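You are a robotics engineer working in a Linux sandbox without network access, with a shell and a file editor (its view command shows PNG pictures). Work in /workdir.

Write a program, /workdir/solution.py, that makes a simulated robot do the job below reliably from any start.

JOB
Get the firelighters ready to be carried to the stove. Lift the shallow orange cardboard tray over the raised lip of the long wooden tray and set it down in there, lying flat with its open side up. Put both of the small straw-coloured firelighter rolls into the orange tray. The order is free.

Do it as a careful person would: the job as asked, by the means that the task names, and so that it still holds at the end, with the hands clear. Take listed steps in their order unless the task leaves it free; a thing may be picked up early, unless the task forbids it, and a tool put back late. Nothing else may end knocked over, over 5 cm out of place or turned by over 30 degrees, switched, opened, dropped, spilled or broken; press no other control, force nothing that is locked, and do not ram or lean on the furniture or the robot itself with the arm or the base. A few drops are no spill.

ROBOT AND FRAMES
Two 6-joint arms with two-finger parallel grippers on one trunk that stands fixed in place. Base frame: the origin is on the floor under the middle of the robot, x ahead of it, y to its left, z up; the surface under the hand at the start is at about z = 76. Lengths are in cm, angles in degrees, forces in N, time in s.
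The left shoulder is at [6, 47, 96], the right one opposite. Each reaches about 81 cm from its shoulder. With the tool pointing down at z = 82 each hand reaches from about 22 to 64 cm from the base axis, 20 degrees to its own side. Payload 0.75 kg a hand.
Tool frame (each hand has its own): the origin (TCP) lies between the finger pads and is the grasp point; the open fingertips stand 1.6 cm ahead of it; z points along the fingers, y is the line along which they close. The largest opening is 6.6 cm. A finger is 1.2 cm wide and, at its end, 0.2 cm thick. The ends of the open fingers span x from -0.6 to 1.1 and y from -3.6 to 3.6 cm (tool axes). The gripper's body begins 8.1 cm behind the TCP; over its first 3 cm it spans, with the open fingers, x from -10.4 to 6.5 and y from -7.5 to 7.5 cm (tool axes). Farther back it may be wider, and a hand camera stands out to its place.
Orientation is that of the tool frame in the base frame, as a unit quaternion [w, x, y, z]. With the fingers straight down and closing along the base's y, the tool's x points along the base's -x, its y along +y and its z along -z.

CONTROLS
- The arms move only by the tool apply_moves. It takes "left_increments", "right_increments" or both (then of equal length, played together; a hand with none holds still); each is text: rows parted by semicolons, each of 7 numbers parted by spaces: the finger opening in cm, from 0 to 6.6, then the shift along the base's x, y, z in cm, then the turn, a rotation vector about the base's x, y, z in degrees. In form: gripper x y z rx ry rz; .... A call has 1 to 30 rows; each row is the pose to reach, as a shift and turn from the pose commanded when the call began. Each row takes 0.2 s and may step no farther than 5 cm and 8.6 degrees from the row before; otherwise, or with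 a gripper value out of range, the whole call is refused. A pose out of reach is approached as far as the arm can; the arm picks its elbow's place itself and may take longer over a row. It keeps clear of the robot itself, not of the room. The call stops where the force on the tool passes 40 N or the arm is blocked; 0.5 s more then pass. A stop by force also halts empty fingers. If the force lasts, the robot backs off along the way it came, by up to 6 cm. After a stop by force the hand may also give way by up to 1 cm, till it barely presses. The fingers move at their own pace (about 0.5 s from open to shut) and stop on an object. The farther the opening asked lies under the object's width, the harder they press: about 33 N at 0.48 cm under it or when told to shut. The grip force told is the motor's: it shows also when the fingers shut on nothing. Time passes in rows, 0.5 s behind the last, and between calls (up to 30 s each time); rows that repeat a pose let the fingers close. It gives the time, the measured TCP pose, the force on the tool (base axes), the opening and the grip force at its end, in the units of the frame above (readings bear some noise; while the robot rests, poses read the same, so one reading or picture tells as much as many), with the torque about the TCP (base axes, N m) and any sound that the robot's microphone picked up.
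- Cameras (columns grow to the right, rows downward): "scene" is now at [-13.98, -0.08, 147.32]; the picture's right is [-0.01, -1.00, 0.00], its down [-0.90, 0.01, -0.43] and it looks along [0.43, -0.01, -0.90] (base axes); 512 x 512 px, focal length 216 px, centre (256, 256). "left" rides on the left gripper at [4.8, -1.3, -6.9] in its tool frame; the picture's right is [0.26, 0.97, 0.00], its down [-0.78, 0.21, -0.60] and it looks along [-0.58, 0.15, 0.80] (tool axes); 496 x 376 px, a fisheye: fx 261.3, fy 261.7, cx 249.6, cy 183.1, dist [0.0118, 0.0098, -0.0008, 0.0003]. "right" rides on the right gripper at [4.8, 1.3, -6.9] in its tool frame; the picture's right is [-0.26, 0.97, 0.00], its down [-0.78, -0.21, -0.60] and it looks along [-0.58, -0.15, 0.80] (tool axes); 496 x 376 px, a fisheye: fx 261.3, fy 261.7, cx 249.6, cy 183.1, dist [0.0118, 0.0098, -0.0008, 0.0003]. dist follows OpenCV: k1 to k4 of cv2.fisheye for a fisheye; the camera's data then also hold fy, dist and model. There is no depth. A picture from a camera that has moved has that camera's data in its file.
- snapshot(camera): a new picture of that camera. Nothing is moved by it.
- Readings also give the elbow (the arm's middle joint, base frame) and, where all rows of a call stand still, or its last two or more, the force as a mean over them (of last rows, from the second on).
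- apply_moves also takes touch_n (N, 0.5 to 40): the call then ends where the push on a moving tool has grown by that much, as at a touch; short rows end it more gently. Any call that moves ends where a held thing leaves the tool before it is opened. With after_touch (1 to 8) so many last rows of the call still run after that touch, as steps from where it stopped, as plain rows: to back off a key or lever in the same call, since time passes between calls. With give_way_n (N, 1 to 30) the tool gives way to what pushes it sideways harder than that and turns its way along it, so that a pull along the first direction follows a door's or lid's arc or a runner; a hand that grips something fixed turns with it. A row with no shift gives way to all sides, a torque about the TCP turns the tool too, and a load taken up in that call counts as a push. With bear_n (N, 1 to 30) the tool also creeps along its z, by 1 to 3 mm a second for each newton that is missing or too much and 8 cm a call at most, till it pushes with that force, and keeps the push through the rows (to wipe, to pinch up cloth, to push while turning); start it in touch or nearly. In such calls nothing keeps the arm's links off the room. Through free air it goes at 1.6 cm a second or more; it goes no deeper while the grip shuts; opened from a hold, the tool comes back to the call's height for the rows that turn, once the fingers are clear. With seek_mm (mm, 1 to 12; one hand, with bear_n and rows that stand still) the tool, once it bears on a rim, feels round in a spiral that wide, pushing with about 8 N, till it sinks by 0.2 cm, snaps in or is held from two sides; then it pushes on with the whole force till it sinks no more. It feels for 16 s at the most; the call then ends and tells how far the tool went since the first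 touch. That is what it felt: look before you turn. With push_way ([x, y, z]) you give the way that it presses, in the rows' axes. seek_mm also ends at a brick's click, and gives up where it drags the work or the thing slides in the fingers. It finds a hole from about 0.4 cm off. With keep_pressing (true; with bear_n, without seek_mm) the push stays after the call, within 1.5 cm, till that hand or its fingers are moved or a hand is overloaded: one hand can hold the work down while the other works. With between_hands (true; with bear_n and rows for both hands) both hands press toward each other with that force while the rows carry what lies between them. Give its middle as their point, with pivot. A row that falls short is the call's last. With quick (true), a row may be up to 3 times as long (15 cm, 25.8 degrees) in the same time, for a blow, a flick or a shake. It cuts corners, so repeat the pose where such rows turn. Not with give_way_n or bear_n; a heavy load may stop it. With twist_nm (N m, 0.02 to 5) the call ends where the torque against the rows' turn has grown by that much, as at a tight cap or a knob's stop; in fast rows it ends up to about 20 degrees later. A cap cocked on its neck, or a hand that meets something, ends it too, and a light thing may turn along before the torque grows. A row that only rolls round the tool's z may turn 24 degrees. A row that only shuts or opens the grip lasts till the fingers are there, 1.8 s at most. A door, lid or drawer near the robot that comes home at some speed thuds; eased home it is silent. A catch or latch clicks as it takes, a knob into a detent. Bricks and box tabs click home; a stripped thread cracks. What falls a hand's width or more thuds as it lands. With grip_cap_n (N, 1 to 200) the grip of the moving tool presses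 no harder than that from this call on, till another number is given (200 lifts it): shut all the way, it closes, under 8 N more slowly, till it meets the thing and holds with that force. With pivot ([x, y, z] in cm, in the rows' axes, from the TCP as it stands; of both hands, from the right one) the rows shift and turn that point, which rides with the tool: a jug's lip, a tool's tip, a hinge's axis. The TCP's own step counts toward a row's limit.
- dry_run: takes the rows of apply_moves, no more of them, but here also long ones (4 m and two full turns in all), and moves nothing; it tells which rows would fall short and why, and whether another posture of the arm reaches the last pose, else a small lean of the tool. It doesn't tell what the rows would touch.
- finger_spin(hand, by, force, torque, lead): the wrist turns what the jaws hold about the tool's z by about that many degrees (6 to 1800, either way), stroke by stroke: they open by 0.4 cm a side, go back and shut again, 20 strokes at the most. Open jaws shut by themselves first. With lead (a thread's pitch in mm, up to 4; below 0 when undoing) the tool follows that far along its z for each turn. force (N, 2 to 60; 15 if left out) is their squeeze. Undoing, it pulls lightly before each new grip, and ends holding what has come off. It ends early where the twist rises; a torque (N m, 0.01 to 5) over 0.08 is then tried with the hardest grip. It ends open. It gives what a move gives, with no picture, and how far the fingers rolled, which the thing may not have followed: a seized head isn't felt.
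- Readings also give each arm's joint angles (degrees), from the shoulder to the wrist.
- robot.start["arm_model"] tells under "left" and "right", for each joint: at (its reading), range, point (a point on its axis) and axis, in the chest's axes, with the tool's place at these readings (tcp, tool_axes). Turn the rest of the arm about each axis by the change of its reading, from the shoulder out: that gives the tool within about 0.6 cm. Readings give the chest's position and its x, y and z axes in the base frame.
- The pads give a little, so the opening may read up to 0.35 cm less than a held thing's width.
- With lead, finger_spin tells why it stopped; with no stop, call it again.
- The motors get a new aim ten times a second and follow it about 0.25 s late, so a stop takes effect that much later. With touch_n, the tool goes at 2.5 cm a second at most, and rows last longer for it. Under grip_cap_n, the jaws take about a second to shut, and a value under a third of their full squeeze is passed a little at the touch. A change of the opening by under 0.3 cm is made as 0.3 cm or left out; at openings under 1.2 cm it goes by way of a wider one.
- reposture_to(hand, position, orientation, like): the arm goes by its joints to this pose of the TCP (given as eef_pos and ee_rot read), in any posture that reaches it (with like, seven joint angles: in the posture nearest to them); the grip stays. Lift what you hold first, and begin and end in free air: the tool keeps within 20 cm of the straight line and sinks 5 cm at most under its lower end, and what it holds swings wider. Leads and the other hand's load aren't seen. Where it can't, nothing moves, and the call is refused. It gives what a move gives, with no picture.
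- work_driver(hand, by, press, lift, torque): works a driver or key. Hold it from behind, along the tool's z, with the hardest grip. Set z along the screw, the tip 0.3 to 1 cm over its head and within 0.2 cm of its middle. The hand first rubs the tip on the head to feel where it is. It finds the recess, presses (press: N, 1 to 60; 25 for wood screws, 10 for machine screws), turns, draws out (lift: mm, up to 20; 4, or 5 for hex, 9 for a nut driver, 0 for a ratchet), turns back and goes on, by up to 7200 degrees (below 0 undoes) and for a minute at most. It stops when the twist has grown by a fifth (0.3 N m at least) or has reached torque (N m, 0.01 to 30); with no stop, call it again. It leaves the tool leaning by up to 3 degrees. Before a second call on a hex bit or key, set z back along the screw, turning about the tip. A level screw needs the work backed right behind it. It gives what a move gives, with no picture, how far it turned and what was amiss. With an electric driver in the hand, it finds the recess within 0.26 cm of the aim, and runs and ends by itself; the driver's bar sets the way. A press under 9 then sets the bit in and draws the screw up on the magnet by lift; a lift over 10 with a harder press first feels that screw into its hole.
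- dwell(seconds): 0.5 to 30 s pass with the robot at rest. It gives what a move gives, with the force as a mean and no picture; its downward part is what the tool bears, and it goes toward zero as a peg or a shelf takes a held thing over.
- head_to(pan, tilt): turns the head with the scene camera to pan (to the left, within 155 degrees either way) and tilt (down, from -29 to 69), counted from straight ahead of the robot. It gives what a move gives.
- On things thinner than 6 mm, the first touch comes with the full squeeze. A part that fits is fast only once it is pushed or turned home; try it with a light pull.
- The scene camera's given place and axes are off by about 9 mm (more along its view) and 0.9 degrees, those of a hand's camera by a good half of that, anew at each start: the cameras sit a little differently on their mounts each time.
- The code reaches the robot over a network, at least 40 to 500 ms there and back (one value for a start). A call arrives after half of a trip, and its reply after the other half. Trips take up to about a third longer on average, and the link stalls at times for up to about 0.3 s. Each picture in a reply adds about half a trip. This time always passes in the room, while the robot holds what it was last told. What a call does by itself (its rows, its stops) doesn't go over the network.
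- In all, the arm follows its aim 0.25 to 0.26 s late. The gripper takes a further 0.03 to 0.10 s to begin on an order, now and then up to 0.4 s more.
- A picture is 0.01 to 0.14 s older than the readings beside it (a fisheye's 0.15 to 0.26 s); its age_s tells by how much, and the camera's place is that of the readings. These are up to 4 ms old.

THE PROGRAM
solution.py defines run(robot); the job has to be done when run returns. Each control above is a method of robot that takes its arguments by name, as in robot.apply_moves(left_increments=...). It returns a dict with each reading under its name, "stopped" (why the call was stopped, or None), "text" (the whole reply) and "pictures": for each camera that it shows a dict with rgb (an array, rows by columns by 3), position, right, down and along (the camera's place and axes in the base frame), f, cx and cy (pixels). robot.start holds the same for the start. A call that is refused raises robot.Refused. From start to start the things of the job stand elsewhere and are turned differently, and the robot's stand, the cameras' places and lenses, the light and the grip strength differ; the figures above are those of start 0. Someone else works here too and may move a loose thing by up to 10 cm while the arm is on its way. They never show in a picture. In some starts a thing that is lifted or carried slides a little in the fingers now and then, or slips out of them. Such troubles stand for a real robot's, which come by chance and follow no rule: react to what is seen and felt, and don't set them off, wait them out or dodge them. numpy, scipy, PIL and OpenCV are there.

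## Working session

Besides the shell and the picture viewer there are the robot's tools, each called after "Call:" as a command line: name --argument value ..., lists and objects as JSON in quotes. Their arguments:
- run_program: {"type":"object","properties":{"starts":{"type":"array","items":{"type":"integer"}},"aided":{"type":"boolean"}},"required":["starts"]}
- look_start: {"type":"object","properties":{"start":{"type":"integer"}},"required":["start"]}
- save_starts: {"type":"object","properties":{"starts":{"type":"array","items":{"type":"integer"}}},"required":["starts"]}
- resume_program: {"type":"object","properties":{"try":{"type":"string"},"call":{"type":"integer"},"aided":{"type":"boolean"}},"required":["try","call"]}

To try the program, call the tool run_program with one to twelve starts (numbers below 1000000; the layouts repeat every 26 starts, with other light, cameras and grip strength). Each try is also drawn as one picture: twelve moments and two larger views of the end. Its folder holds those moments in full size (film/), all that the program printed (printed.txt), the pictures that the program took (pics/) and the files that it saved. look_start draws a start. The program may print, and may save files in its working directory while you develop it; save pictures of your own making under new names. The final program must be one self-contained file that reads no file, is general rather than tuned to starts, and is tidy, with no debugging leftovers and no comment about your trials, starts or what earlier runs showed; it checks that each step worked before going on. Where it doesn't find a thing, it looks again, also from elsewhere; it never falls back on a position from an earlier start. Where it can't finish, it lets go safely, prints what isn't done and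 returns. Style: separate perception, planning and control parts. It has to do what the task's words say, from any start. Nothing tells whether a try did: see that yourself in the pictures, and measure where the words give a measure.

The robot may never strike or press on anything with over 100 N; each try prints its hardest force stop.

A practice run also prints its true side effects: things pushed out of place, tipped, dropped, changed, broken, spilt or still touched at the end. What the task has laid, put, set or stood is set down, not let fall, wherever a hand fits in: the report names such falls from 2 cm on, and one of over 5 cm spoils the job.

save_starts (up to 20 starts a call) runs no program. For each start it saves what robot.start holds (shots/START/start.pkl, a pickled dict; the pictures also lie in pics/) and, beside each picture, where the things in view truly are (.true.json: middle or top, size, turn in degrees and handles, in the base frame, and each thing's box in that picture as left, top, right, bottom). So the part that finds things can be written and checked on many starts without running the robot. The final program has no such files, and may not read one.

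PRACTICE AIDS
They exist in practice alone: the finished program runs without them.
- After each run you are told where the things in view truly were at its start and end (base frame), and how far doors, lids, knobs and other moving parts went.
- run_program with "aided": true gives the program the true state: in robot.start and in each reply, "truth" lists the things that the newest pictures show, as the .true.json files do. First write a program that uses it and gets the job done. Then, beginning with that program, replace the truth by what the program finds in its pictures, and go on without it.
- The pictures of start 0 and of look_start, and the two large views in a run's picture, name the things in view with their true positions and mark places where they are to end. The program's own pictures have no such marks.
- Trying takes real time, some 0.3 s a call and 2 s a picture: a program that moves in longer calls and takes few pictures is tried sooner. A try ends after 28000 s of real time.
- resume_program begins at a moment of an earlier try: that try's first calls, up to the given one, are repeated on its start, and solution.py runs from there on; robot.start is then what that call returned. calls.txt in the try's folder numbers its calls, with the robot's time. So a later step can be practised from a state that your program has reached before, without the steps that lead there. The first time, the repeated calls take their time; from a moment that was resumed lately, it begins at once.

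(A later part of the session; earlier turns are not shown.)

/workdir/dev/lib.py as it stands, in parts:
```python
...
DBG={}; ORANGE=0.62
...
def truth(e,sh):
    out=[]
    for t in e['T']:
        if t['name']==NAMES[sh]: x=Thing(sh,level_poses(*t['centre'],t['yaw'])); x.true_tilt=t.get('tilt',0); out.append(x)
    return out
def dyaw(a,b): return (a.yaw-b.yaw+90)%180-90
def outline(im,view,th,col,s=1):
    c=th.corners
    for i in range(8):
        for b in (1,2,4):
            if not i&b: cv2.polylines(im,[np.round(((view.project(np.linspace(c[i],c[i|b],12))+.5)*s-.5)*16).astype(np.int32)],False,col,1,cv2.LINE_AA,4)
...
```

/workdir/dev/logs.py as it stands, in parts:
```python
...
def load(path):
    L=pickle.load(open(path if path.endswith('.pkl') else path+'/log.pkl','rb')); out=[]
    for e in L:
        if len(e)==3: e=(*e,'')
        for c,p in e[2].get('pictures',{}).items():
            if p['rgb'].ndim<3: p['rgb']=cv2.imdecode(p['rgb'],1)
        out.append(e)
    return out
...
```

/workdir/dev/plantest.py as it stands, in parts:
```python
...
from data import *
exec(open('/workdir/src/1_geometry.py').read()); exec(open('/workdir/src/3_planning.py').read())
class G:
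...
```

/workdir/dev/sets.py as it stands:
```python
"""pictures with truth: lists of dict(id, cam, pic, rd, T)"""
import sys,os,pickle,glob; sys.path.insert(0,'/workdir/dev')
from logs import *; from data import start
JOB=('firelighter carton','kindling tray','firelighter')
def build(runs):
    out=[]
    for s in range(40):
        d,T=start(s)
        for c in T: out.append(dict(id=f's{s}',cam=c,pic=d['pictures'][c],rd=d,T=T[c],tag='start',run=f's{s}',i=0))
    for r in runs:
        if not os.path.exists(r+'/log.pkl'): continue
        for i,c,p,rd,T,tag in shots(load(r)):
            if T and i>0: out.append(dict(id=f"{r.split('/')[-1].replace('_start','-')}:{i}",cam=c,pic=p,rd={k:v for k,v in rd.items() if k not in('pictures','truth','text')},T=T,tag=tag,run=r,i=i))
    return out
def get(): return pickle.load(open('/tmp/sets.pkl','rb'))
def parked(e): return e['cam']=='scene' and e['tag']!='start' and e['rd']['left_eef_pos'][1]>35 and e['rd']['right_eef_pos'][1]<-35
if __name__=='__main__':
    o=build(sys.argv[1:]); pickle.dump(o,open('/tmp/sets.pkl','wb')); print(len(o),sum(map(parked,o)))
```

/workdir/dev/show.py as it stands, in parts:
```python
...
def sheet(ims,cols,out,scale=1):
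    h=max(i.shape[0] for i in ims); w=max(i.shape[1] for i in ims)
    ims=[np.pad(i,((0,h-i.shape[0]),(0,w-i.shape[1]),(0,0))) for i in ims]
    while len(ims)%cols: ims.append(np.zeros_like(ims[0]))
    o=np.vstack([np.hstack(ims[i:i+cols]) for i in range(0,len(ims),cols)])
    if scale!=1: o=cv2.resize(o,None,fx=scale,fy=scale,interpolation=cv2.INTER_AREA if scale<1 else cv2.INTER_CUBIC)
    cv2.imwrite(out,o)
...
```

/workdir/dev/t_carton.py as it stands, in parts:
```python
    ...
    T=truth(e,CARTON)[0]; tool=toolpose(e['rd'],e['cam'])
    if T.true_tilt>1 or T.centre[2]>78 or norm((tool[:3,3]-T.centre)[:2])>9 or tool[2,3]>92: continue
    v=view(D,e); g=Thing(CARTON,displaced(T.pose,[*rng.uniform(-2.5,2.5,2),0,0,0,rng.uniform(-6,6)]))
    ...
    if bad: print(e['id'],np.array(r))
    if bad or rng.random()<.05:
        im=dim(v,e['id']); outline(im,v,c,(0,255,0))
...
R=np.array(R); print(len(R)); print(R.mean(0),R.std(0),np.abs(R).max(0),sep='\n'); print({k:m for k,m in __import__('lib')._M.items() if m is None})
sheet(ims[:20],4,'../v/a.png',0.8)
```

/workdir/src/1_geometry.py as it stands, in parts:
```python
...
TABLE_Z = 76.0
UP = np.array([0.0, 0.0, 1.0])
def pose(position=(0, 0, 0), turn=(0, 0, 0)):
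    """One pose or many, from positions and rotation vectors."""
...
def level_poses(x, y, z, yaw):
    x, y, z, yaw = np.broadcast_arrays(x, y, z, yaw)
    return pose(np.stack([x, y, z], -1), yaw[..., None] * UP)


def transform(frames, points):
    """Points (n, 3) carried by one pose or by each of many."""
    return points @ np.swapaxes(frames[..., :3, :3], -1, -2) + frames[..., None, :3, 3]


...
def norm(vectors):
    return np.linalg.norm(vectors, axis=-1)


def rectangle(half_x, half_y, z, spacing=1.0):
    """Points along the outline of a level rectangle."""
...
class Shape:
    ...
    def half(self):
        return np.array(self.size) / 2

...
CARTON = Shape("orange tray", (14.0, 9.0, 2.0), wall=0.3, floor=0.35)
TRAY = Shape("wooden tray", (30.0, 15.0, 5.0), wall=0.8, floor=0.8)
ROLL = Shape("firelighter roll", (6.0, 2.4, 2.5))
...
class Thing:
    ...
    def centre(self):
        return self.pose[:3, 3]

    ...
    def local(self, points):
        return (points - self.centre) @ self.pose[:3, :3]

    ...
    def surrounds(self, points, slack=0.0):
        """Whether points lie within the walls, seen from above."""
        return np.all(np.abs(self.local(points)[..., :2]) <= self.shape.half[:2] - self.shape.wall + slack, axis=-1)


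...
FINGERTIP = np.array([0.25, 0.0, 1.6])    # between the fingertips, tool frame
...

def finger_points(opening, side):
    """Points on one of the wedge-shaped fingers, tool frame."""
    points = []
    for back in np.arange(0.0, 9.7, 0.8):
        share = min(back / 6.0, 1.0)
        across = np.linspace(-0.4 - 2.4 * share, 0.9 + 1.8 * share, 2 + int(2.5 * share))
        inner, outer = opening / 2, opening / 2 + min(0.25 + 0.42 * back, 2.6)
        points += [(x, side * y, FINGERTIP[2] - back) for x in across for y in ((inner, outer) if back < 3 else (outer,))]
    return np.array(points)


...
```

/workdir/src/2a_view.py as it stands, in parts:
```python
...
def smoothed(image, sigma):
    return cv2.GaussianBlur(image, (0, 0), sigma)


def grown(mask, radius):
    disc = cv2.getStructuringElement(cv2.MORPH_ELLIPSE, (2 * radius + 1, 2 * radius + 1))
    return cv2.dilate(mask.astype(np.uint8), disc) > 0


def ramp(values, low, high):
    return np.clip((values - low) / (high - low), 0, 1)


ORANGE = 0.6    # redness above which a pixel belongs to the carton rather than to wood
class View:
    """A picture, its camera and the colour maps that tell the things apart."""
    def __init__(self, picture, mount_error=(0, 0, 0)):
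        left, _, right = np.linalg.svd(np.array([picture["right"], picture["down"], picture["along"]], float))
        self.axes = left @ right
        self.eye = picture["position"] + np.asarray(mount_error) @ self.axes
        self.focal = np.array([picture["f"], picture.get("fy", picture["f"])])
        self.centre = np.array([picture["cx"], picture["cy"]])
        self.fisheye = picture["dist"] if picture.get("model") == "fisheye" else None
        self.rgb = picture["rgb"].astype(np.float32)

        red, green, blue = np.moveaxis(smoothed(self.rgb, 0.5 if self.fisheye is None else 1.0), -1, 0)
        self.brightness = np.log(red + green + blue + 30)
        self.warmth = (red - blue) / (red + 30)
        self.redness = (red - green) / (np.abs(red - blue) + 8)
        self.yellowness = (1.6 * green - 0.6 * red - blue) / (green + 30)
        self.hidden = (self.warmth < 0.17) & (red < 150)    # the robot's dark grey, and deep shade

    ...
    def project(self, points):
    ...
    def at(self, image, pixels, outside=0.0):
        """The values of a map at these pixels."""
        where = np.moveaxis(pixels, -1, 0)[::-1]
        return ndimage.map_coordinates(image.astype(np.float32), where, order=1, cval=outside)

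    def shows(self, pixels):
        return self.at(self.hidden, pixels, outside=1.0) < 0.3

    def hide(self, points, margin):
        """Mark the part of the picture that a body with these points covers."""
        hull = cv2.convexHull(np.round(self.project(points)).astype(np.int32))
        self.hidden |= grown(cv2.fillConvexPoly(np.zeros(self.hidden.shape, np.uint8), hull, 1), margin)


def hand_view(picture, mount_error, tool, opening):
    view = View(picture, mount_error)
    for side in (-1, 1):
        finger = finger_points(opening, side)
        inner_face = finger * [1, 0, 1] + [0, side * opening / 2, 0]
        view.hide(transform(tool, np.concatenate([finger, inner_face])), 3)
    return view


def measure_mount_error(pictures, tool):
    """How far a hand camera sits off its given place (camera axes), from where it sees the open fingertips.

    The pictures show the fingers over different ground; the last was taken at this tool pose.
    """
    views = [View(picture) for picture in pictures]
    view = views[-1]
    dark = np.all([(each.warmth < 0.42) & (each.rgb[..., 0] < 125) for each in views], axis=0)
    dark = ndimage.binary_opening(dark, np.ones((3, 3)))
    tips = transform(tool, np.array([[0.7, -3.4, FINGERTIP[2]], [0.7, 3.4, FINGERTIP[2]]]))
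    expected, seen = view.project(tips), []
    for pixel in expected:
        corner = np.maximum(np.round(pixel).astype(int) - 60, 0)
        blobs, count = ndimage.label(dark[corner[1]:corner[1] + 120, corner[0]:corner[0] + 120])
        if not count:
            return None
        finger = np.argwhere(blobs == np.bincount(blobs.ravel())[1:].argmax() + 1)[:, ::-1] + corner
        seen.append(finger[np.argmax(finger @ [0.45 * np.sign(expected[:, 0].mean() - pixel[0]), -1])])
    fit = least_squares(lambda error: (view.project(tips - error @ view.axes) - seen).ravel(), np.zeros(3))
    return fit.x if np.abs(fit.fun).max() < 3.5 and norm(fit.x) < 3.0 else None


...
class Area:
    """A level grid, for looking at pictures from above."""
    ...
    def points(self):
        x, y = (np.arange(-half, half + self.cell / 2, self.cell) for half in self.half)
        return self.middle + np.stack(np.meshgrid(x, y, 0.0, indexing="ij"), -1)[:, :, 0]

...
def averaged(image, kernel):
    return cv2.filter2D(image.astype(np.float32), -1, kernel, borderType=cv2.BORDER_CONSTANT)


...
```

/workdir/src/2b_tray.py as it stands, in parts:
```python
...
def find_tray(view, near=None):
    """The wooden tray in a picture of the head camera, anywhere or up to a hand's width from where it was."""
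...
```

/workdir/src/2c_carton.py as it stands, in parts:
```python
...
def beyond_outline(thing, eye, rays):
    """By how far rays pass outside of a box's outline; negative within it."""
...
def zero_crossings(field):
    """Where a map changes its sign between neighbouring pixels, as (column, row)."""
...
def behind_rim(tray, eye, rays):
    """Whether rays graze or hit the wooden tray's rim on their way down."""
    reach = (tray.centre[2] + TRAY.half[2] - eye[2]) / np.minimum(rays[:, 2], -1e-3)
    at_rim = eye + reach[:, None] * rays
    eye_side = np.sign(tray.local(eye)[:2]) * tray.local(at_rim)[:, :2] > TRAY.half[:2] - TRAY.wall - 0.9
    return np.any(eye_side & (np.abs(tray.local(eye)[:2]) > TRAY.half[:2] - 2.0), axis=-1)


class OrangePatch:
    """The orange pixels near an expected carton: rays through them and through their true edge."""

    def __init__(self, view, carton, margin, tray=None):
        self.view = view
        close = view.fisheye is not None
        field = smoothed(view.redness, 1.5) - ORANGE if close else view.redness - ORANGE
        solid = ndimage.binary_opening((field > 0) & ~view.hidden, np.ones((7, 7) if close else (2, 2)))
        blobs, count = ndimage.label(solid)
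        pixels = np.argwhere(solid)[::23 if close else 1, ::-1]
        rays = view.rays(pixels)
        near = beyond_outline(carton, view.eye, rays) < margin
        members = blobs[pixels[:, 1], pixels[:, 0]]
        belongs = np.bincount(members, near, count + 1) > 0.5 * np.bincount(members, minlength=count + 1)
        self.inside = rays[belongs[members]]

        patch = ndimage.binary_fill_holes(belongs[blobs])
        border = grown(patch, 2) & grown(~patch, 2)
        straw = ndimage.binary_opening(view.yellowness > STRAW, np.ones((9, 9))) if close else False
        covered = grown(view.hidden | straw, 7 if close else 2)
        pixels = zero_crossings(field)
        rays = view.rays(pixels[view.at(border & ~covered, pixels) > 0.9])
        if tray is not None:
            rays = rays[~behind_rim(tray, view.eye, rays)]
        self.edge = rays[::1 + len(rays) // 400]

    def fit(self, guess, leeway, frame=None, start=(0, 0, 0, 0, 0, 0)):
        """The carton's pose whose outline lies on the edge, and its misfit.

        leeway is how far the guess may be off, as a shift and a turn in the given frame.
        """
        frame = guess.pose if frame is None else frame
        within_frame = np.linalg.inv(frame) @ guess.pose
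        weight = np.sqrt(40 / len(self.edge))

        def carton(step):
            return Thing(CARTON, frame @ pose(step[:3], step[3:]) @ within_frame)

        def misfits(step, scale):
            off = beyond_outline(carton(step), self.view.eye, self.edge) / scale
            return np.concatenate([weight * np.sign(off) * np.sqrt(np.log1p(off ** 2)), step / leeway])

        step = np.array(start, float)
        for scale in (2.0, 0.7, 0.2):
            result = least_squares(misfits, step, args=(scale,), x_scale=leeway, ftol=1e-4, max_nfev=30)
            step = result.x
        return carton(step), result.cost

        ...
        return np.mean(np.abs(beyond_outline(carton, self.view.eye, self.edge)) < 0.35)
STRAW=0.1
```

View /workdir/v/a.png

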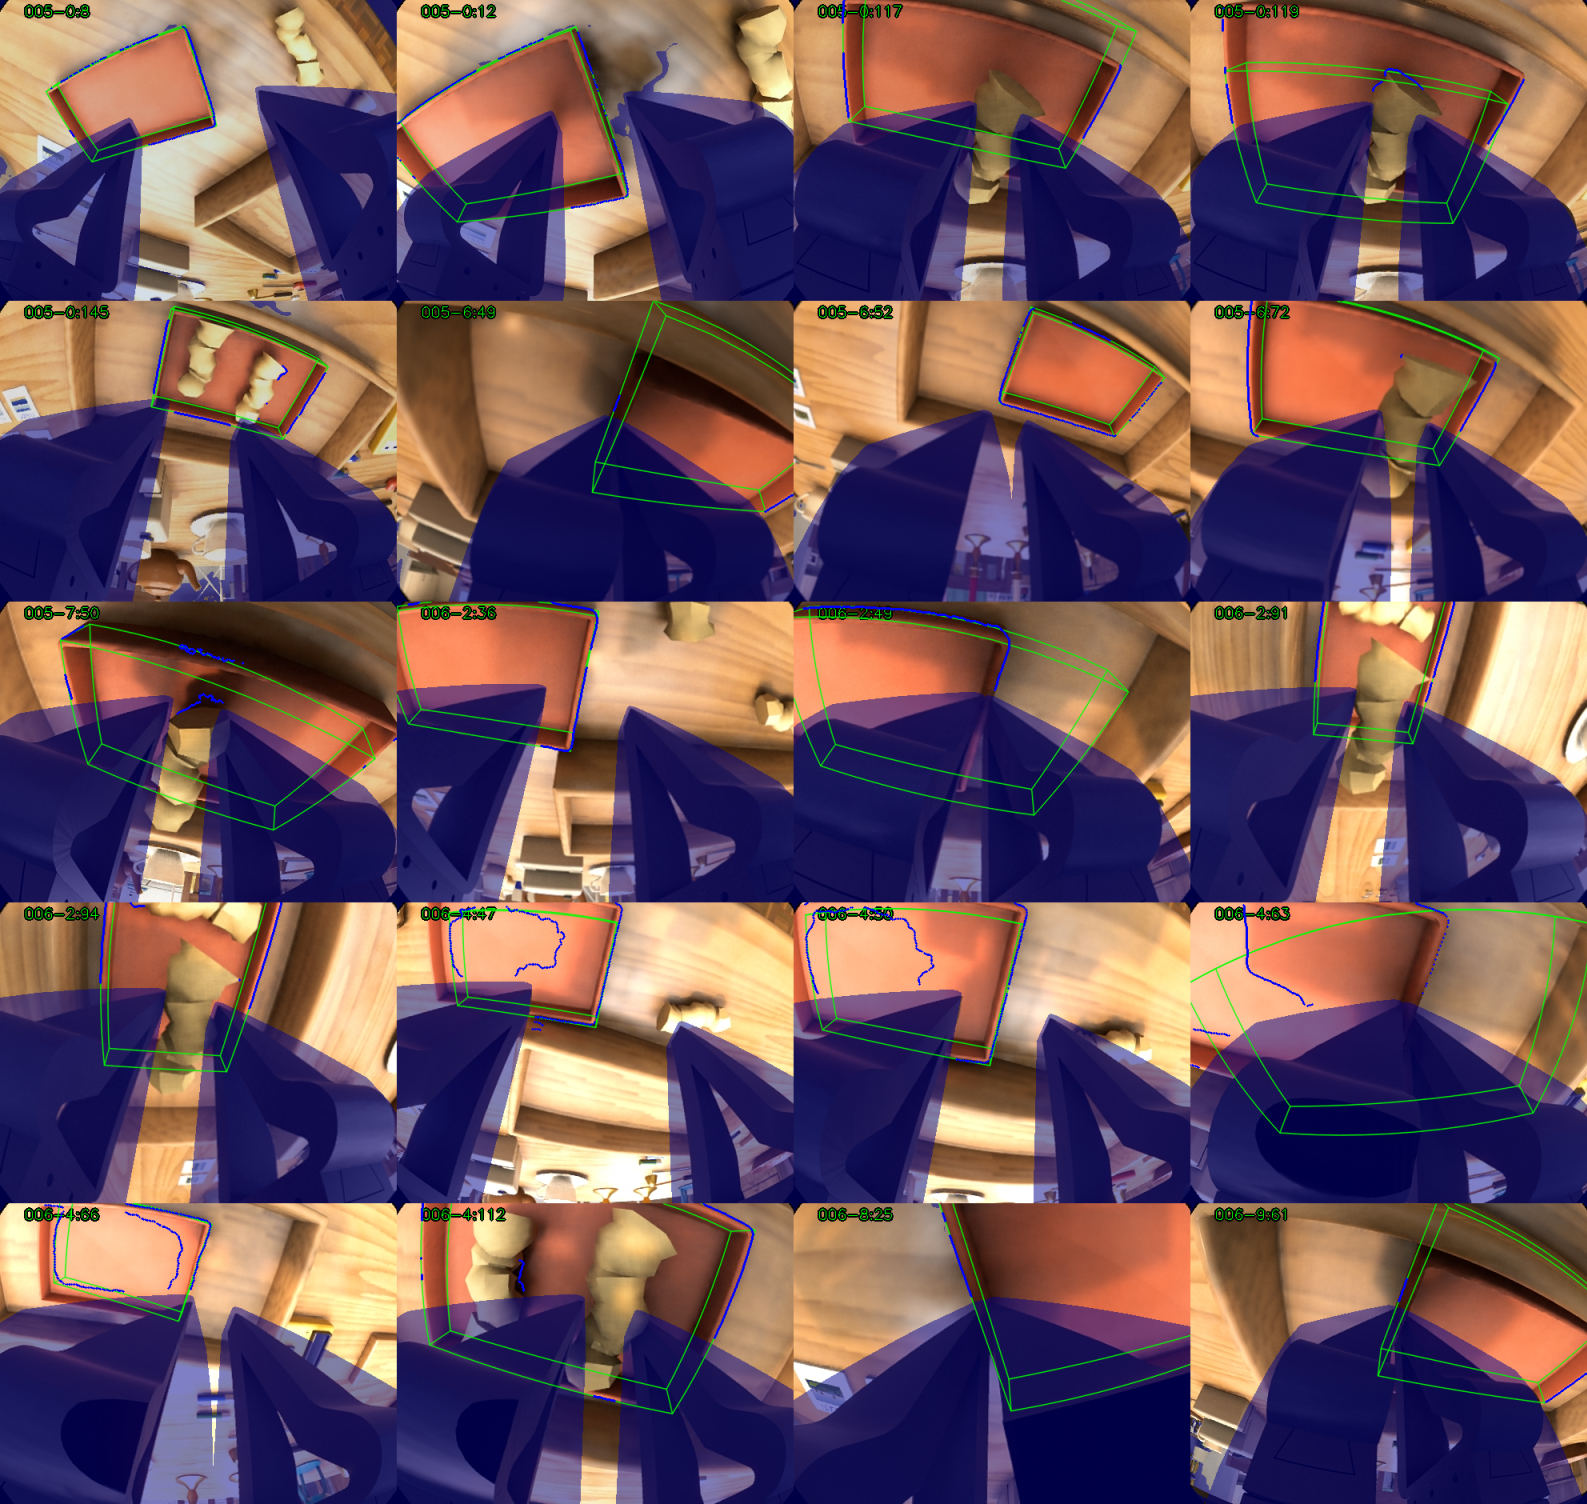

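```bash
cd /workdir && python - <<'E'
p='src/2c_carton.py'; s=open(p).read()
a=s.index('class OrangePatch'); b=s.index('    def fit(')
s=s[:a]+'''def near_hull(rays, among, tolerance):
    """Whether rays lie within an angle (radians) of the convex hull of other rays."""
    middle = among.mean(0)
    axes = np.linalg.svd(middle[None])[2][1:]
    hull = among[cv2.convexHull((among @ axes.T / (among @ middle)[:, None]).astype(np.float32), returnPoints=False)[:, 0]]
    normals = np.cross(hull, np.roll(hull, 1, axis=0))
    normals *= (-np.sign(normals @ middle) / (norm(normals) + 1e-12))[:, None]
    return np.abs(np.max(rays @ normals.T, axis=1)) < tolerance


class OrangeEdge:
    """The outer edge of the orange patch near an expected carton, as far as nothing hides it."""

    def __init__(self, view, carton, margin, tray=None):
        self.eye, self.rays = view.eye, np.empty((0, 3))
        close = view.fisheye is not None
        field = (smoothed(view.redness, 1.5) if close else view.redness) - ORANGE
        solid = ndimage.binary_opening((field > 0) & ~view.hidden, np.ones((5, 5) if close else (2, 2)))
        blobs, count = ndimage.label(solid)
        pixels = np.argwhere(solid)[::11 if close else 1]
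        members = blobs[tuple(pixels.T)]
        near = np.bincount(members, beyond_outline(carton, view.eye, view.rays(pixels[:, ::-1])) < margin, count + 1)
        belongs = (near > 0.5 * np.bincount(members, minlength=count + 1)) & (near > 0.1 * near.max())
        patch = belongs[blobs]
        if patch.sum() < 30:
            return

        pixels = zero_crossings(field)
        pixels = pixels[view.at(grown(patch, 2) & ~grown(view.hidden, 6 if close else 2), pixels) > 0.9]
        rays = view.rays(pixels)
        rim = view.rays(np.argwhere(patch & grown(~patch, 1))[:, ::-1])
        rays = rays[near_hull(rays, rim, (5.0 if close else 1.6) / view.focal[0])]
        if tray is not None:
            rays = rays[~behind_rim(tray, view.eye, rays)]
        self.rays = rays[::1 + len(rays) // 400]

'''+s[b:]
s=s.replace('self.view.eye','self.eye').replace('self.edge','self.rays').replace('STRAW=0.1\n','')
open(p,'w').write(s)
p='src/2a_view.py'; s=open(p).read()
s=s.replace("self.redness = (red - green) / (np.abs(red - blue) + 8)","washed_out = ramp(red, 245, 255) * ramp(green, 140, 180)\n        self.redness = (red - green) / (np.abs(red - blue) + 8) + 0.05 * washed_out")
a=s.index('    def hide('); b=s.index('def measure_mount')
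s=s[:a]+'''
def hand_view(picture, mount_error, tool, opening):
    """A hand camera's picture with the fingers marked as hiding it."""
    view = View(picture, mount_error)
    fingers = np.zeros(view.hidden.shape, np.uint8)
    for side, back in product((-1, 1), range(8)):
        piece = np.concatenate([finger_section(opening, side, back), finger_section(opening, side, back + 1)])
        cv2.fillConvexPoly(fingers, cv2.convexHull(np.round(view.project(transform(tool, piece))).astype(np.int32)), 1)
    view.hidden |= fingers > 0
    return view


'''+s[b:]
open(p,'w').write(s)
p='src/1_geometry.py'; s=open(p).read()
a=s.index('def finger_points')
s=s[:a]+'''def finger_section(opening, side, back):
    """Points round one of the wedge-shaped fingers, so far back from its tip; tool frame."""
    share = min(back / 6.0, 1.0)
    across = np.linspace(-0.5 - 2.0 * share, 0.8 + 1.6 * share, 2 + int(2.5 * share))
    inner, outer = opening / 2, opening / 2 + min(0.25 + 0.42 * back, 2.6)
    return np.array([(x, side * y, FINGERTIP[2] - back) for x in across for y in (inner, outer)])


def gripper_points(opening):
    """Points on the fingers, the rail, the camera and the rear bracket, tool frame."""
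    fingers = [finger_section(opening, side, back)[slice(None) if back < 3 else slice(1, None, 2)]
               for side in (-1, 1) for back in np.arange(0.0, 9.7, 0.8)]
    rail = rectangle(3.5, 7.5, -8.1, 1.5)
    camera = rectangle(1.3, 2.4, -5.9, 1.5) + (5.2, 0, 0)
    bracket = rectangle(3.4, 2.5, -8.1, 1.8) + (-7.0, 0, 0)
    return np.concatenate([*fingers, rail, camera, bracket])
'''
open(p,'w').write(s)
E
cd dev; sed -i 's/OrangePatch/OrangeEdge/; s/P\.edge/P.rays/g; s/or tool\[2,3\]>92/or tool[2,3]>92 or tool[2,3]<81/; s/rng.random()<.05/rng.random()<.03/; s/ims\[:20\]/ims[:12]/' t_carton.py; python t_carton.py
```

```text
005-0:140 [82.78  0.56  0.6  -0.22 -0.24  2.19 -0.01  0.6   0.38  1.    0.04]
006-2:94 [82.84 -0.18 -2.66 -0.58 -2.14  0.81  3.21  2.19  1.69  0.99  0.04]
006-9:95 [86.95  0.46  1.08 -0.12 -0.18  1.13 -0.24  0.77  2.23  0.96  0.05]
006-9:98 [83.25  0.56  1.   -0.3  -0.35  0.85 -0.58  0.62  0.32  1.    0.05]
110
[85.82  0.03  0.05 -0.05 -0.11  0.67  0.21  0.04  1.06  1.    0.04]
[2.76 0.33 0.79 0.3  1.21 1.32 2.94 0.23 0.61 0.01 0.  ]
[89.54  0.88  2.66  0.87  3.12  3.31  6.83  2.19  3.36  1.    0.05]
{}
```

View /workdir/v/a.png

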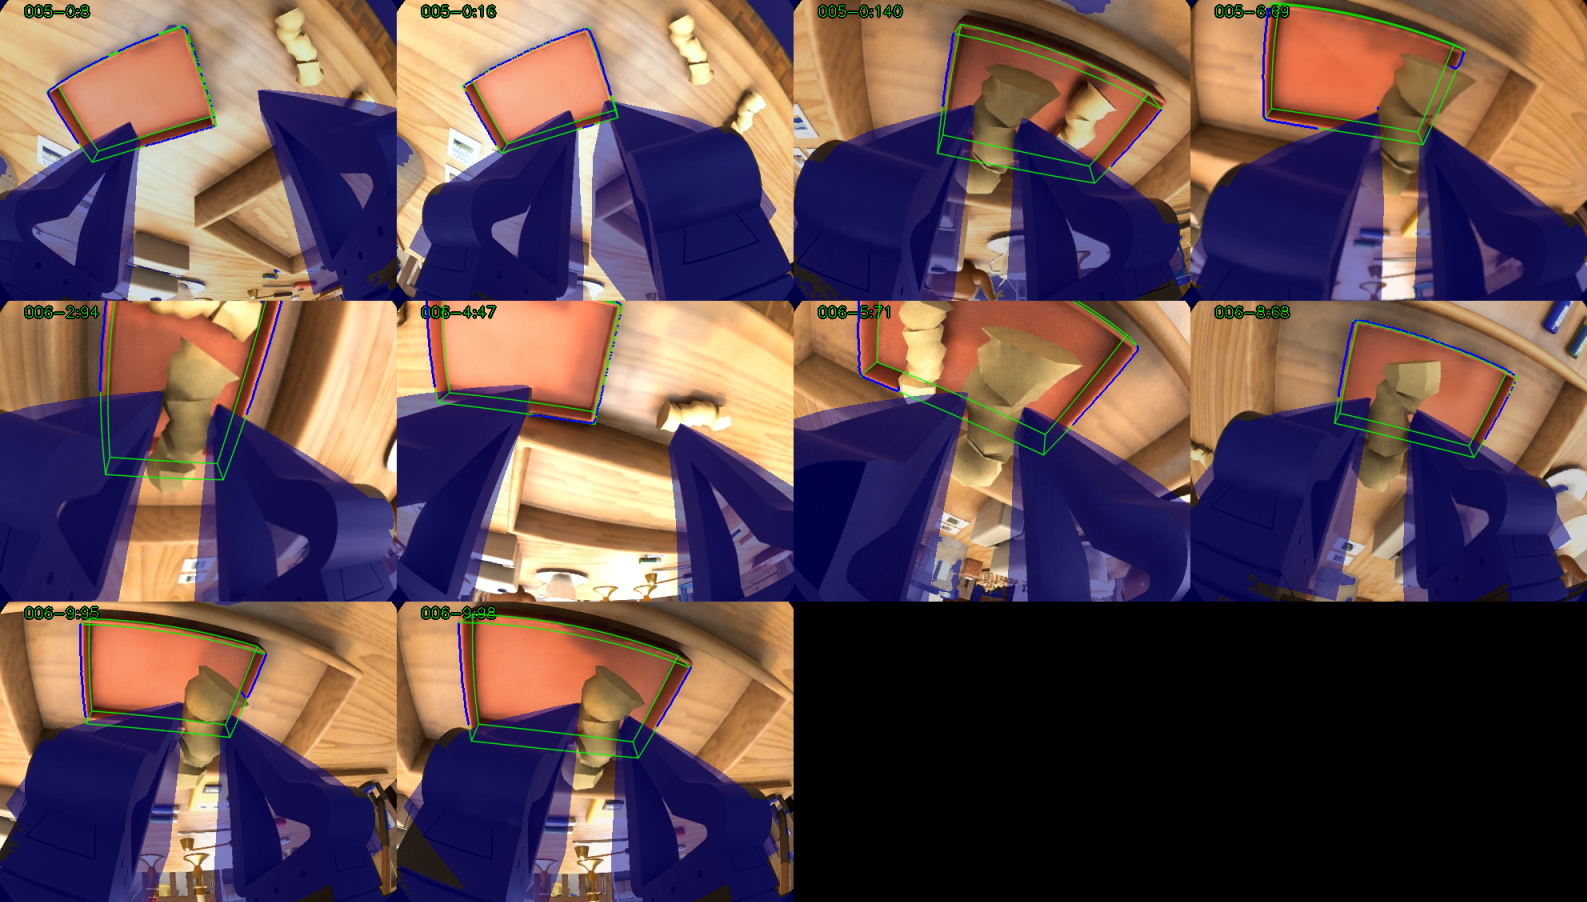

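```bash
cd /workdir && python - <<'E'
p='src/2c_carton.py'; s=open(p).read()
a=s.index('def near_hull'); b=s.index('class OrangeEdge')
s=s[:a]+'''def ray_hull(rays):
    """The corner rays of a bundle's convex hull, and the outward normals of its sides."""
    middle = rays.mean(0)
    flat = rays @ np.linalg.svd(middle[None])[2][1:].T / np.maximum(rays @ middle, 0.05)[:, None]
    corners = rays[cv2.convexHull(flat.astype(np.float32), returnPoints=False)[:, 0]]
    normals = np.cross(corners, np.roll(corners, 1, axis=0))
    return corners, normals * (-np.sign(normals @ middle) / (norm(normals) + 1e-12))[:, None]


'''+s[b:]
s=s.replace('''        rim = view.rays(np.argwhere(patch & grown(~patch, 1))[:, ::-1])
        rays = rays[near_hull(rays, rim, (5.0 if close else 1.6) / view.focal[0])]
''','''        self.hull, normals = ray_hull(view.rays(np.argwhere(patch & ~ndimage.binary_erosion(patch))[:, ::-1]))
        rays = rays[np.abs(np.max(rays @ normals.T, axis=1)) * view.focal[0] < (5.0 if close else 1.6)]
''')
s=s.replace('''        weight = np.sqrt(40 / len(self.rays))
''','''        rays = np.concatenate([self.rays, self.hull])
        on_edge = np.arange(len(rays)) < len(self.rays)
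        weights = np.sqrt(np.where(on_edge, 40 / len(self.rays), 15 / len(self.hull)))
''')
s=s.replace('''            off = beyond_outline(carton(step), self.eye, self.rays) / scale
            return np.concatenate([weight * np.sign''','''            off = beyond_outline(carton(step), self.eye, rays) / scale
            off = np.where(on_edge, off, np.maximum(off, 0))
            return np.concatenate([weights * np.sign''')
s+='''

def lying(shape, x, y, yaw, tray):
    """A thing that lies flat at this spot, on the table or on the floor of the wooden tray."""
    floor = TRAY.floor if tray.surrounds(np.array([x, y, TABLE_Z])) else 0.0
    return Thing(shape, level_poses(x, y, TABLE_Z + floor + shape.half[2], yaw))


def find_carton(view, tray):
    """The carton in a picture of the head camera, taken as lying flat, and how badly that fits."""
    area = Area(WORK_MIDDLE + 1.5 * UP, WORK_HALF, 0.5)
    pixels = view.project(area.points)
    orange = view.at((view.redness > ORANGE) & ~view.hidden, pixels) > 0.5
    blobs, count = ndimage.label(ndimage.binary_closing(ndimage.binary_opening(orange), iterations=3))
    found = []
    for blob in (blobs == label for label in range(1, count + 1)):
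        if not 30 < blob.sum() * area.cell ** 2 < 230:
            continue
        (x, y), sides, angle = cv2.minAreaRect(area.points[blob][:, :2].astype(np.float32))
        for yaw in (angle, angle + 90):
            guess = lying(CARTON, x, y, yaw, tray)
            edge = OrangeEdge(view, guess, 2.0, tray if tray.surrounds(guess.centre) else None)
            if len(edge.rays) > 25:
                found.append(edge.fit(guess, np.array([4, 4, 0.15, 0.3, 0.3, 20])))
    DBG.update(carton=sorted([(round(c,1),t.centre.round()) for t,c in found],key=lambda f:f[0]))
    return min(found, key=lambda fit: fit[1], default=(None, np.inf))
'''
open(p,'w').write(s)
E
cat > dev/t_carton2.py <<'E'
from lib import *
import pickle,os
D=get(); R=[]
C=pickle.load(open('/tmp/trays.pkl','rb')) if os.path.exists('/tmp/trays.pkl') else {}
for e in D:
    if e['cam']!='scene' or not(parked(e) or e['tag']=='start') or not truth(e,TRAY) or not truth(e,CARTON): continue
    v=View(e['pic'])
    if e['id'] not in C: C[e['id']]=find_tray(v).pose
    t=Thing(TRAY,C[e['id']]); TT=truth(e,TRAY)[0]; T=truth(e,CARTON)[0]; t0=time.time()
    c,cost=find_carton(v,t)
    if c is None: print(e['id'],'none'); continue
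    rel=t.local(c.centre)*np.sign(t.pose[:3,0]@TT.pose[:3,0])-TT.local(T.centre)
    f=DBG['carton']; other=min([s for s,p in f if norm(p-f[0][1])>6],default=99)
    r=[*rel[:2],(dyaw(c,t)-dyaw(T,TT)+90)%180-90,cost,f[1][0],other,T.centre[2]>77.4,time.time()-t0]; R.append(r)
    if norm(rel[:2])>.8 or cost>22 or other<60 or abs(r[2])>3: print(e['id'],np.array(r),T.true_tilt)
pickle.dump(C,open('/tmp/trays.pkl','wb'))
R=np.array(R)
for k in(0,1): r=R[R[:,6]==k]; print(len(r),np.median(r,0),r.std(0),sep='\n')
E
cd dev; python t_carton.py | cut -c1-110; python t_carton2.py
```

```text
006-2:94 [82.84 -0.27  1.23 -0.7  -1.58  0.9   3.31  1.73  1.9   0.99  0.05]
006-9:98 [83.25 -0.78  1.09 -0.28 -0.19  0.92 -0.64  0.72  0.26  1.    0.05]
110
[85.82 -0.    0.09 -0.04 -0.11  0.69  0.2   0.03  1.17  1.    0.05]
[2.76 0.33 0.74 0.31 1.32 1.37 2.94 0.18 0.8  0.01 0.  ]
[89.54  0.89  1.97  0.86  3.66  3.32  6.82  1.73  4.75  1.    0.06]
{}
s2 [-2.4  -0.61  1.   15.71 25.5  99.    0.    0.11] 0
s4 [ 0.87  0.23  0.67  8.37 69.2  99.    0.    0.07] 0
s8 [ 1.07 -0.29 -2.78  8.19 18.5  99.    0.    0.1 ] 0
s10 [-0.52  0.72 -1.56  2.82 12.7  99.    0.    0.09] 0
s11 [ 0.83  0.46  0.31 17.49 27.4  99.    0.    0.11] 0
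s13 [-0.1  -0.8   1.93 10.4  71.5  99.    0.    0.08] 0
s14 [ 0.65 -0.53  0.28 23.95 32.8  99.    0.    0.11] 0
s15 [-0.87 -0.35 -1.32 17.41 27.3  99.    0.    0.1 ] 0
s19 [ 20.68  -6.46 -88.85  20.01  30.6   99.     0.     0.15] 0
s20 [ 1.15  0.09 -0.64 19.23 29.1  99.    0.    0.11] 0
s22 [-0.85  0.13  0.73  4.03 77.8  99.    0.    0.1 ] 0
s27 [ 1.14 -0.44 -2.69 22.84 59.1  99.    0.    0.08] 0
s28 [-0.14 -0.93  2.23  5.75 15.8  99.    0.    0.09] 0
s33 [ 0.09 -0.82  0.66 14.8  64.3  99.    0.    0.09] 0
s34 [-0.91  0.46  1.5   5.16 74.3  99.    0.    0.11] 0
s37 [-1.35  0.51 -1.88  6.75 16.9  99.    0.    0.09] 0
005-0:4 [ 0.13 -0.6   3.18 17.85 28.6  99.    0.    0.13] 0
005-7:32 [-0.27 -0.92 -0.4  20.26 30.9  99.    1.    0.1 ] 0
006-11:6 [-0.18  0.79 -3.68 22.77 87.   99.    0.    0.1 ] 0
006-2:6 [ 0.45 -1.01  2.07 15.42 25.7  99.    0.    0.11] 0
006-2:30 [ 0.39 -0.84  2.36 15.87 26.2  99.    0.    0.1 ] 0
006-2:102 none
006-4:6 [ 0.92  0.25 -0.45 12.38 71.8  99.    0.    0.06] 0
006-4:30 [ 0.03  0.4   0.61 36.76 82.9  99.    1.    0.1 ] 35
62
[ 0.04  0.07  0.3  14.48 66.4  99.    0.    0.09]
[ 2.68  0.93 11.29  5.2  22.9   0.    0.    0.01]
29
[ 0.03 -0.08  0.55 11.52 23.1  99.    1.    0.09]
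[ 0.26  0.37  1.15  6.11 22.6   0.    0.    0.01]
```

```bash
cd /workdir/dev && cat > /tmp/a.py <<'E'
import sys; sys.path.insert(0,'/workdir/dev')
from lib import *
import pickle
D=get(); C=pickle.load(open('/tmp/trays.pkl','rb')); ims=[]
for e in D:
    if e['cam']=='scene' and e['id'] in ('s2','s19','s14','005-7:32','006-11:6','006-2:102','006-4:30','006-9:154','005-0:147','006-8:104','006-5:79','006-4:117'):
        v=View(e['pic']); t=Thing(TRAY,C[e['id']]); c,cost=find_carton(v,t); T=truth(e,CARTON)[0]
        u,w=v.project(T.centre).astype(int); S=5
        im=cv2.resize(np.ascontiguousarray(e['pic']['rgb'][...,::-1]),None,fx=S,fy=S,interpolation=cv2.INTER_CUBIC)
        f=cv2.resize(cv2.applyColorMap((ramp(v.redness,0.3,0.9)*255).astype(np.uint8),cv2.COLORMAP_JET),None,fx=S,fy=S,interpolation=cv2.INTER_NEAREST)
        if c:
            outline(f,v,c,(255,255,255),S); E=OrangeEdge(v,c,2.0,t if t.surrounds(c.centre) else None)
            for p in (v.project(v.eye+E.rays)+.5)*S: cv2.circle(f,tuple(np.round(p).astype(int)),1,(0,0,0),-1)
        for x in(im,f): ims.append(lab(x[(w-24)*S:(w+24)*S,(u-26)*S:(u+26)*S,::-1],f"{e['id']} {cost:.0f}"))
sheet(ims,6,'../v/a.png')
E
python /tmp/a.py
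```

```text
(no output)
```

View /workdir/v/a.png

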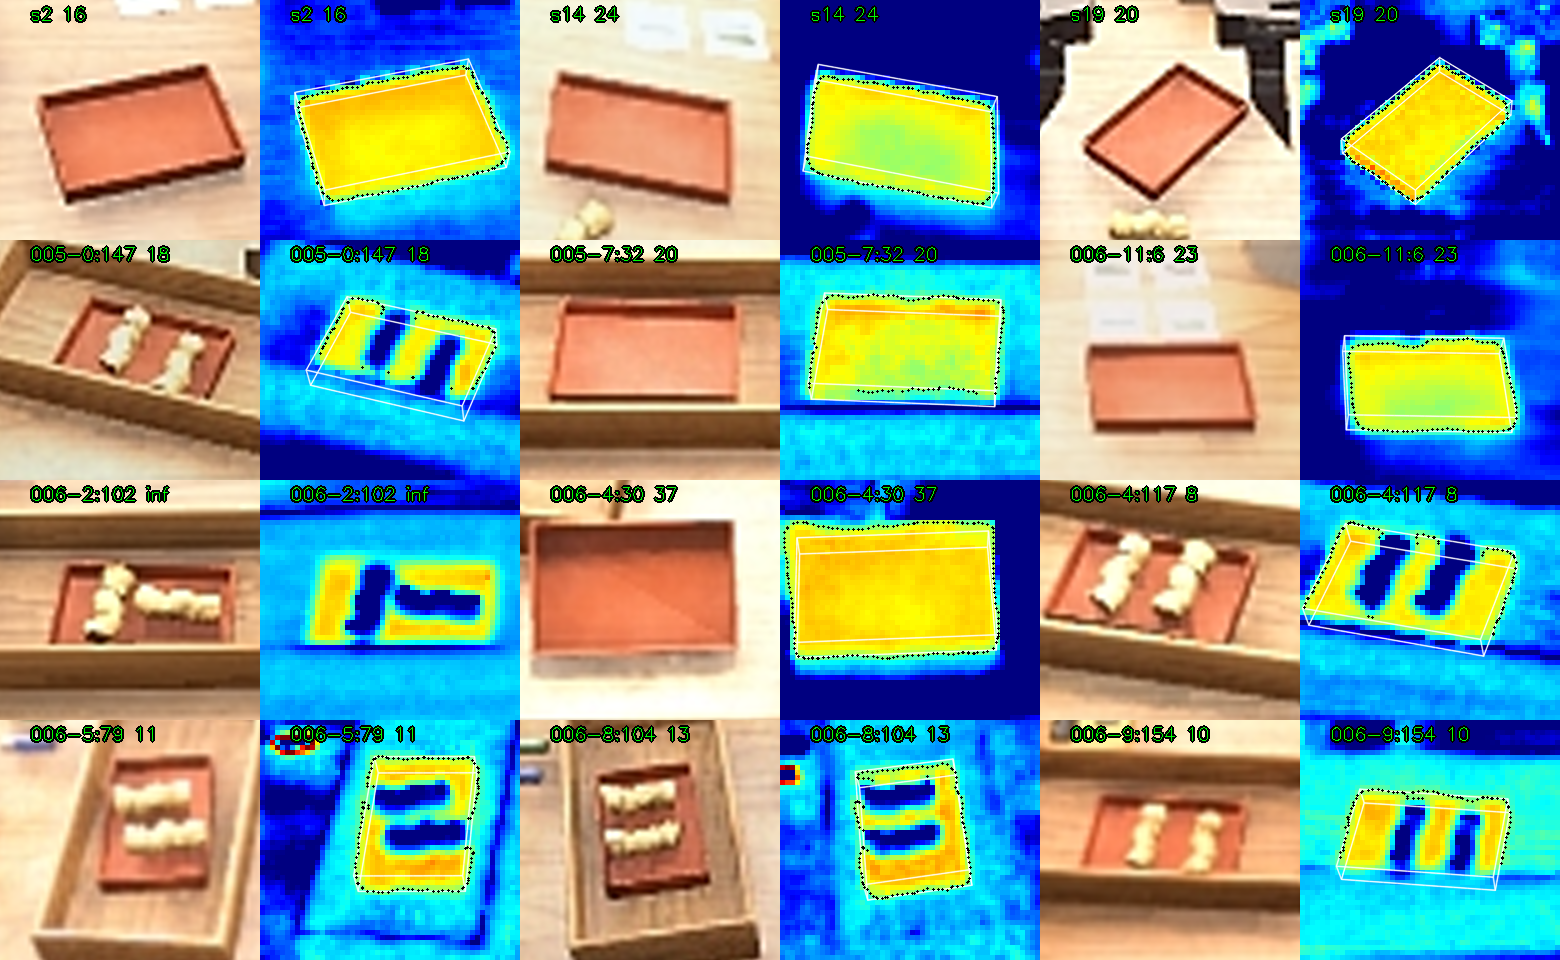

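```bash
cd /workdir && python - <<'E'
p='src/2c_carton.py'; s=open(p).read()
s=s.replace("self.eye, self.rays = view.eye, np.empty((0, 3))","self.eye, self.rays = view.eye, np.empty((0, 3))\n        self.pixel = norm(carton.centre - view.eye) / view.focal[0]")
s=s.replace('''        leeway is how far the guess may be off, as a shift and a turn in the given frame.
''','''        leeway is how far the guess may be off, as a shift and a turn in the given frame. A last
        unknown takes up that blur moves the whole edge in or out by about a pixel.
''')
s=s.replace("        within_frame = np","        leeway = np.append(leeway, 0.5 * self.pixel)\n        within_frame = np")
s=s.replace("pose(step[:3], step[3:]) @ within","pose(step[:3], step[3:6]) @ within")
s=s.replace("off = beyond_outline(carton(step), self.eye, rays) / scale","off = (beyond_outline(carton(step), self.eye, rays) + step[6]) / scale")
s=s.replace("step = np.array(start, float)\n        for scale in (2.0, 0.7, 0.2):","step = np.append(start, 0.0)\n        for scale in (2.0, 0.7, max(0.2, self.pixel)):")
s=s.replace("ndimage.label(ndimage.binary_closing(ndimage.binary_opening(orange), iterations=3))","ndimage.label(~grown(~grown(ndimage.binary_opening(orange), 5), 5))")
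s=s.replace("if not 30 < blob","if not 25 < blob")
open(p,'w').write(s)
E
cat > src/2d_rolls.py <<'E'


# ======================================================================================
# Perception: the rolls
# ======================================================================================

ROLL_CORE = ((-2.6, 2.6), (-0.75, 0.75))
ROLL_SIDES = [((-2.6, 2.6), (1.7, 2.7)), ((-2.6, 2.6), (-2.7, -1.7)), ((3.6, 4.6), (-1.0, 1.0)), ((-4.6, -3.6), (-1.0, 1.0))]


def roll_candidates(view, area, yaws, feature):
    pixels = view.project(area.points)
    seen = view.shows(pixels)
    image = view.at(feature, pixels)
    best, best_yaw = np.full(seen.shape, -np.inf), np.zeros(seen.shape)
    for yaw in yaws:
        def mean(extent):
            kernel = area.patch(yaw, *extent)
            share = averaged(seen, kernel)
            return averaged(image * seen, kernel) / np.maximum(share, 0.05), share
        core, share = mean(ROLL_CORE)
        sides = np.sort([np.where(s > 0.2, m, np.median(image[seen])) for m, s in map(mean, ROLL_SIDES)], axis=0)
        score = (core - (sides[-1] + sides[-2]) / 2) * ramp(share, 0.3, 0.8)
        best_yaw = np.where(score > best, yaw, best_yaw)
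        best = np.maximum(best, score)
    peaks = np.argwhere(best == ndimage.maximum_filter(best, int(4 / area.cell) | 1))
    return sorted(((best[i, j], area.points[i, j], best_yaw[i, j]) for i, j in peaks), key=lambda c: -c[0])[:8]
E
cat > dev/t_roll.py <<'E'
from lib import *
import pickle
D=get(); C=pickle.load(open('/tmp/trays.pkl','rb'))
def feats(v):
    r,g,b=np.moveaxis(smoothed(v.rgb,.5),-1,0)
    return dict(a=(1.6*g-.6*r-b)/(g+30), b=(2*g-r-b)/(r+30), c=(1.5*g-.6*r-b)/255, d=(1.4*g-.4*r-b)/(g+60), e=(1.7*g-.7*r-b)/(g+100),f=(1.5*g-.5*r-b)/(g+150))
R={}
for e in D:
    if e['id'] not in C or e['cam']!='scene' or e['id'] in('s2','s19'): continue
    v=View(e['pic']); off=C[e['id']][:3,3]-truth(e,TRAY)[0].centre
    if parked(e) and e['i']>8 and len([1 for x in R.get('a',[]) if x[3].startswith(e['id'][:6])])>=2: continue
    T=[t for t in truth(e,ROLL) if v.shows(v.project(t.centre+off))]
    A=Area(WORK_MIDDLE+1.4*UP,WORK_HALF,0.4)
    for k,f in feats(v).items():
        cs=roll_candidates(v,A,np.arange(0,180,15),f)
        tr=[max([s for s,p,y in cs if norm((p-off-t.centre)[:2])<2.5],default=0) for t in T]
        fa=[(s,(p-off).round()) for s,p,y in cs if all(norm((p-off-t.centre)[:2])>4 for t in T)]
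        R.setdefault(k,[]).append((min(tr,default=1),fa[0][0],fa[0][1][:2],e['id']))
for k,r in R.items():
    t=np.array([x[0] for x in r]); f=np.array([x[1] for x in r]); print(k,'true',np.sort(t)[:6]*100,np.median(t)*100,'false',np.sort(f)[-6:]*100,np.median(f)*100,'ratio',np.sort(t/f)[:8])
for x in sorted(R['d'],key=lambda x:x[0]/x[1])[:12]: print(x)
E
cd dev; python t_carton2.py | tail -12;  timeout 550 python t_roll.py
```

```text
005-7:32 [-0.27 -1.16  0.02 10.44 21.1  99.    1.    0.09] 0
006-11:6 [-0.55  0.68 -1.62  2.99 49.1  99.    0.    0.08] 0
006-2:6 [ 0.44 -0.73  1.91  1.87 12.1  99.    0.    0.08] 0
006-4:6 [ 0.96  0.17  1.13  2.61 48.9  99.    0.    0.06] 0
006-4:30 [-0.29  0.81  0.54  6.65 57.1  99.    1.    0.07] 35
006-4:68 [-0.17  0.96  0.79 10.74 21.2  99.    1.    0.09] 0
62
[ 0.05  0.03  0.4   2.16 42.3  99.    0.    0.08]
[ 2.67  0.95 11.31  1.59 16.22  0.    0.    0.01]
30
[-0.04 -0.17  0.43  3.12 36.3  99.    1.    0.07]
[ 0.27  0.42  0.98  2.47 13.95  0.    0.    0.01]Traceback (most recent call last):
  File "/workdir/dev/t_roll.py", line 12, in <module>
    T=[t for t in truth(e,ROLL) if v.shows(v.project(t.centre+off))]
                                   ~~~~~~~^^^^^^^^^^^^^^^^^^^^^^^^^
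  File "/workdir/src/2a_view.py", line 71, in shows
    return self.at(self.hidden, pixels, outside=1.0) < 0.3
           ~~~~~~~^^^^^^^^^^^^^^^^^^^^^^^^^^^^^^^^^^
  File "/workdir/src/2a_view.py", line 68, in at
    return ndimage.map_coordinates(image.astype(np.float32), where, order=1, cval=outside)
           ~~~~~~~~~~~~~~~~~~~~~~~^^^^^^^^^^^^^^^^^^^^^^^^^^^^^^^^^^^^^^^^^^^^^^^^^^^^^^^^
    raise RuntimeError('input and output rank must be > 0')
RuntimeError: input and output rank must be > 0
```

```bash
cd /workdir/dev && sed -i 's/if v.shows(v.project(t.centre+off))\]/if v.shows(v.project(t.centre+off)[None])[0]]/' t_roll.py && timeout 570 python t_roll.py
```

```text
a true [0.   0.   5.7  5.91 6.16 6.37] 9.834820032119751 false [13.27 13.57 13.73 13.95 13.95 18.6 ] 11.641813814640045 ratio [0.   0.   0.5  0.53 0.56 0.57 0.57 0.6 ]
b true [0.   0.   0.   5.3  5.73 5.81] 9.94470864534378 false [16.63 17.27 18.41 19.01 19.42 21.33] 12.145671248435974 ratio [0.   0.   0.   0.43 0.45 0.48 0.52 0.52]
c true [0.   5.   5.82 5.87 5.95 6.23] 9.319210052490234 false [13.17 13.31 13.46 13.9  14.68 16.35] 10.471481084823608 ratio [0.   0.54 0.62 0.71 0.73 0.73 0.74 0.74]
d true [0.   0.   0.   4.01 4.59 5.13] 8.545979857444763 false [10.99 11.   11.1  11.21 11.33 16.38] 10.036754608154297 ratio [0.   0.   0.   0.44 0.52 0.53 0.56 0.6 ]
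e true [0.   4.48 4.73 4.91 5.09 5.17] 7.764801383018494 false [10.21 10.25 10.3  11.38 12.72 15.66] 8.593656122684479 ratio [0.   0.55 0.63 0.63 0.64 0.64 0.67 0.67]
f true [0.   3.71 4.2  4.33 4.33 4.34] 6.399761140346527 false [ 8.7   8.74  8.83  8.86 10.18 13.45] 7.001256942749023 ratio [0.   0.59 0.6  0.63 0.66 0.68 0.7  0.71]
(0, np.float64(0.09541329741477966), array([23., 13.]), 's39')
(0, np.float64(0.10631126165390015), array([54., 38.]), '006-4:6')
(0, np.float64(0.07604663819074631), array([22., -1.]), '006-4:30')
(np.float64(0.04587996006011963), np.float64(0.10527914762496948), array([49., 42.]), 's0')
(np.float64(0.05353312939405441), np.float64(0.10380074381828308), array([49., 42.]), '006-5:31')
(np.float64(0.05327838659286499), np.float64(0.10104161500930786), array([49., 43.]), '006-5:6')
(np.float64(0.040085576474666595), np.float64(0.07169663906097412), array([49., 41.]), '005-0:4')
(np.float64(0.06627573817968369), np.float64(0.11097735166549683), array([49., 42.]), 's16')
(np.float64(0.06677895784378052), np.float64(0.1081501841545105), array([54., 38.]), 's4')
(np.float64(0.060476064682006836), np.float64(0.09709274768829346), array([58., 39.]), 's38')
(np.float64(0.10217676311731339), np.float64(0.16383454203605652), array([65., 32.]), 's24')
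(np.float64(0.06538096070289612), np.float64(0.10067513585090637), array([49., 40.]), 's5')
```

```bash
cd /workdir/dev && cat > /tmp/a.py <<'E'
import sys; sys.path.insert(0,'/workdir/dev')
from lib import *
import pickle
D=get(); C=pickle.load(open('/tmp/trays.pkl','rb')); ims=[]
for e in D:
    if e['cam']=='scene' and e['id'] in ('s39','006-4:6','006-4:30','005-0:4','006-5:6','s24','006-10:6','006-11:6'):
        v=View(e['pic']); off=C[e['id']][:3,3]-truth(e,TRAY)[0].centre
        A=Area(WORK_MIDDLE+1.4*UP,WORK_HALF,0.2); px=v.project(A.points)[::-1,::-1].astype(np.float32)
        r,g,b=np.moveaxis(smoothed(v.rgb,.5),-1,0); f=(1.5*g-.6*r-b)/255
        im=cv2.remap(e['pic']['rgb'],px,None,cv2.INTER_CUBIC); ff=cv2.applyColorMap((ramp(cv2.remap(f,px,None,cv2.INTER_LINEAR),-.12,.18)*255).astype(np.uint8),cv2.COLORMAP_JET)
        for t in truth(e,ROLL):
            i,j=np.unravel_index(norm(A.points-t.centre-off).argmin(),A.points.shape[:2]); cv2.circle(ff,(int(ff.shape[1]-1-j),int(ff.shape[0]-1-i)),22,(255,255,255),1)
        ims+=[lab(im,e['id']),ff]
sheet(ims,4,'../v/a.png')
E
python /tmp/a.py
```

```text
(no output)
```

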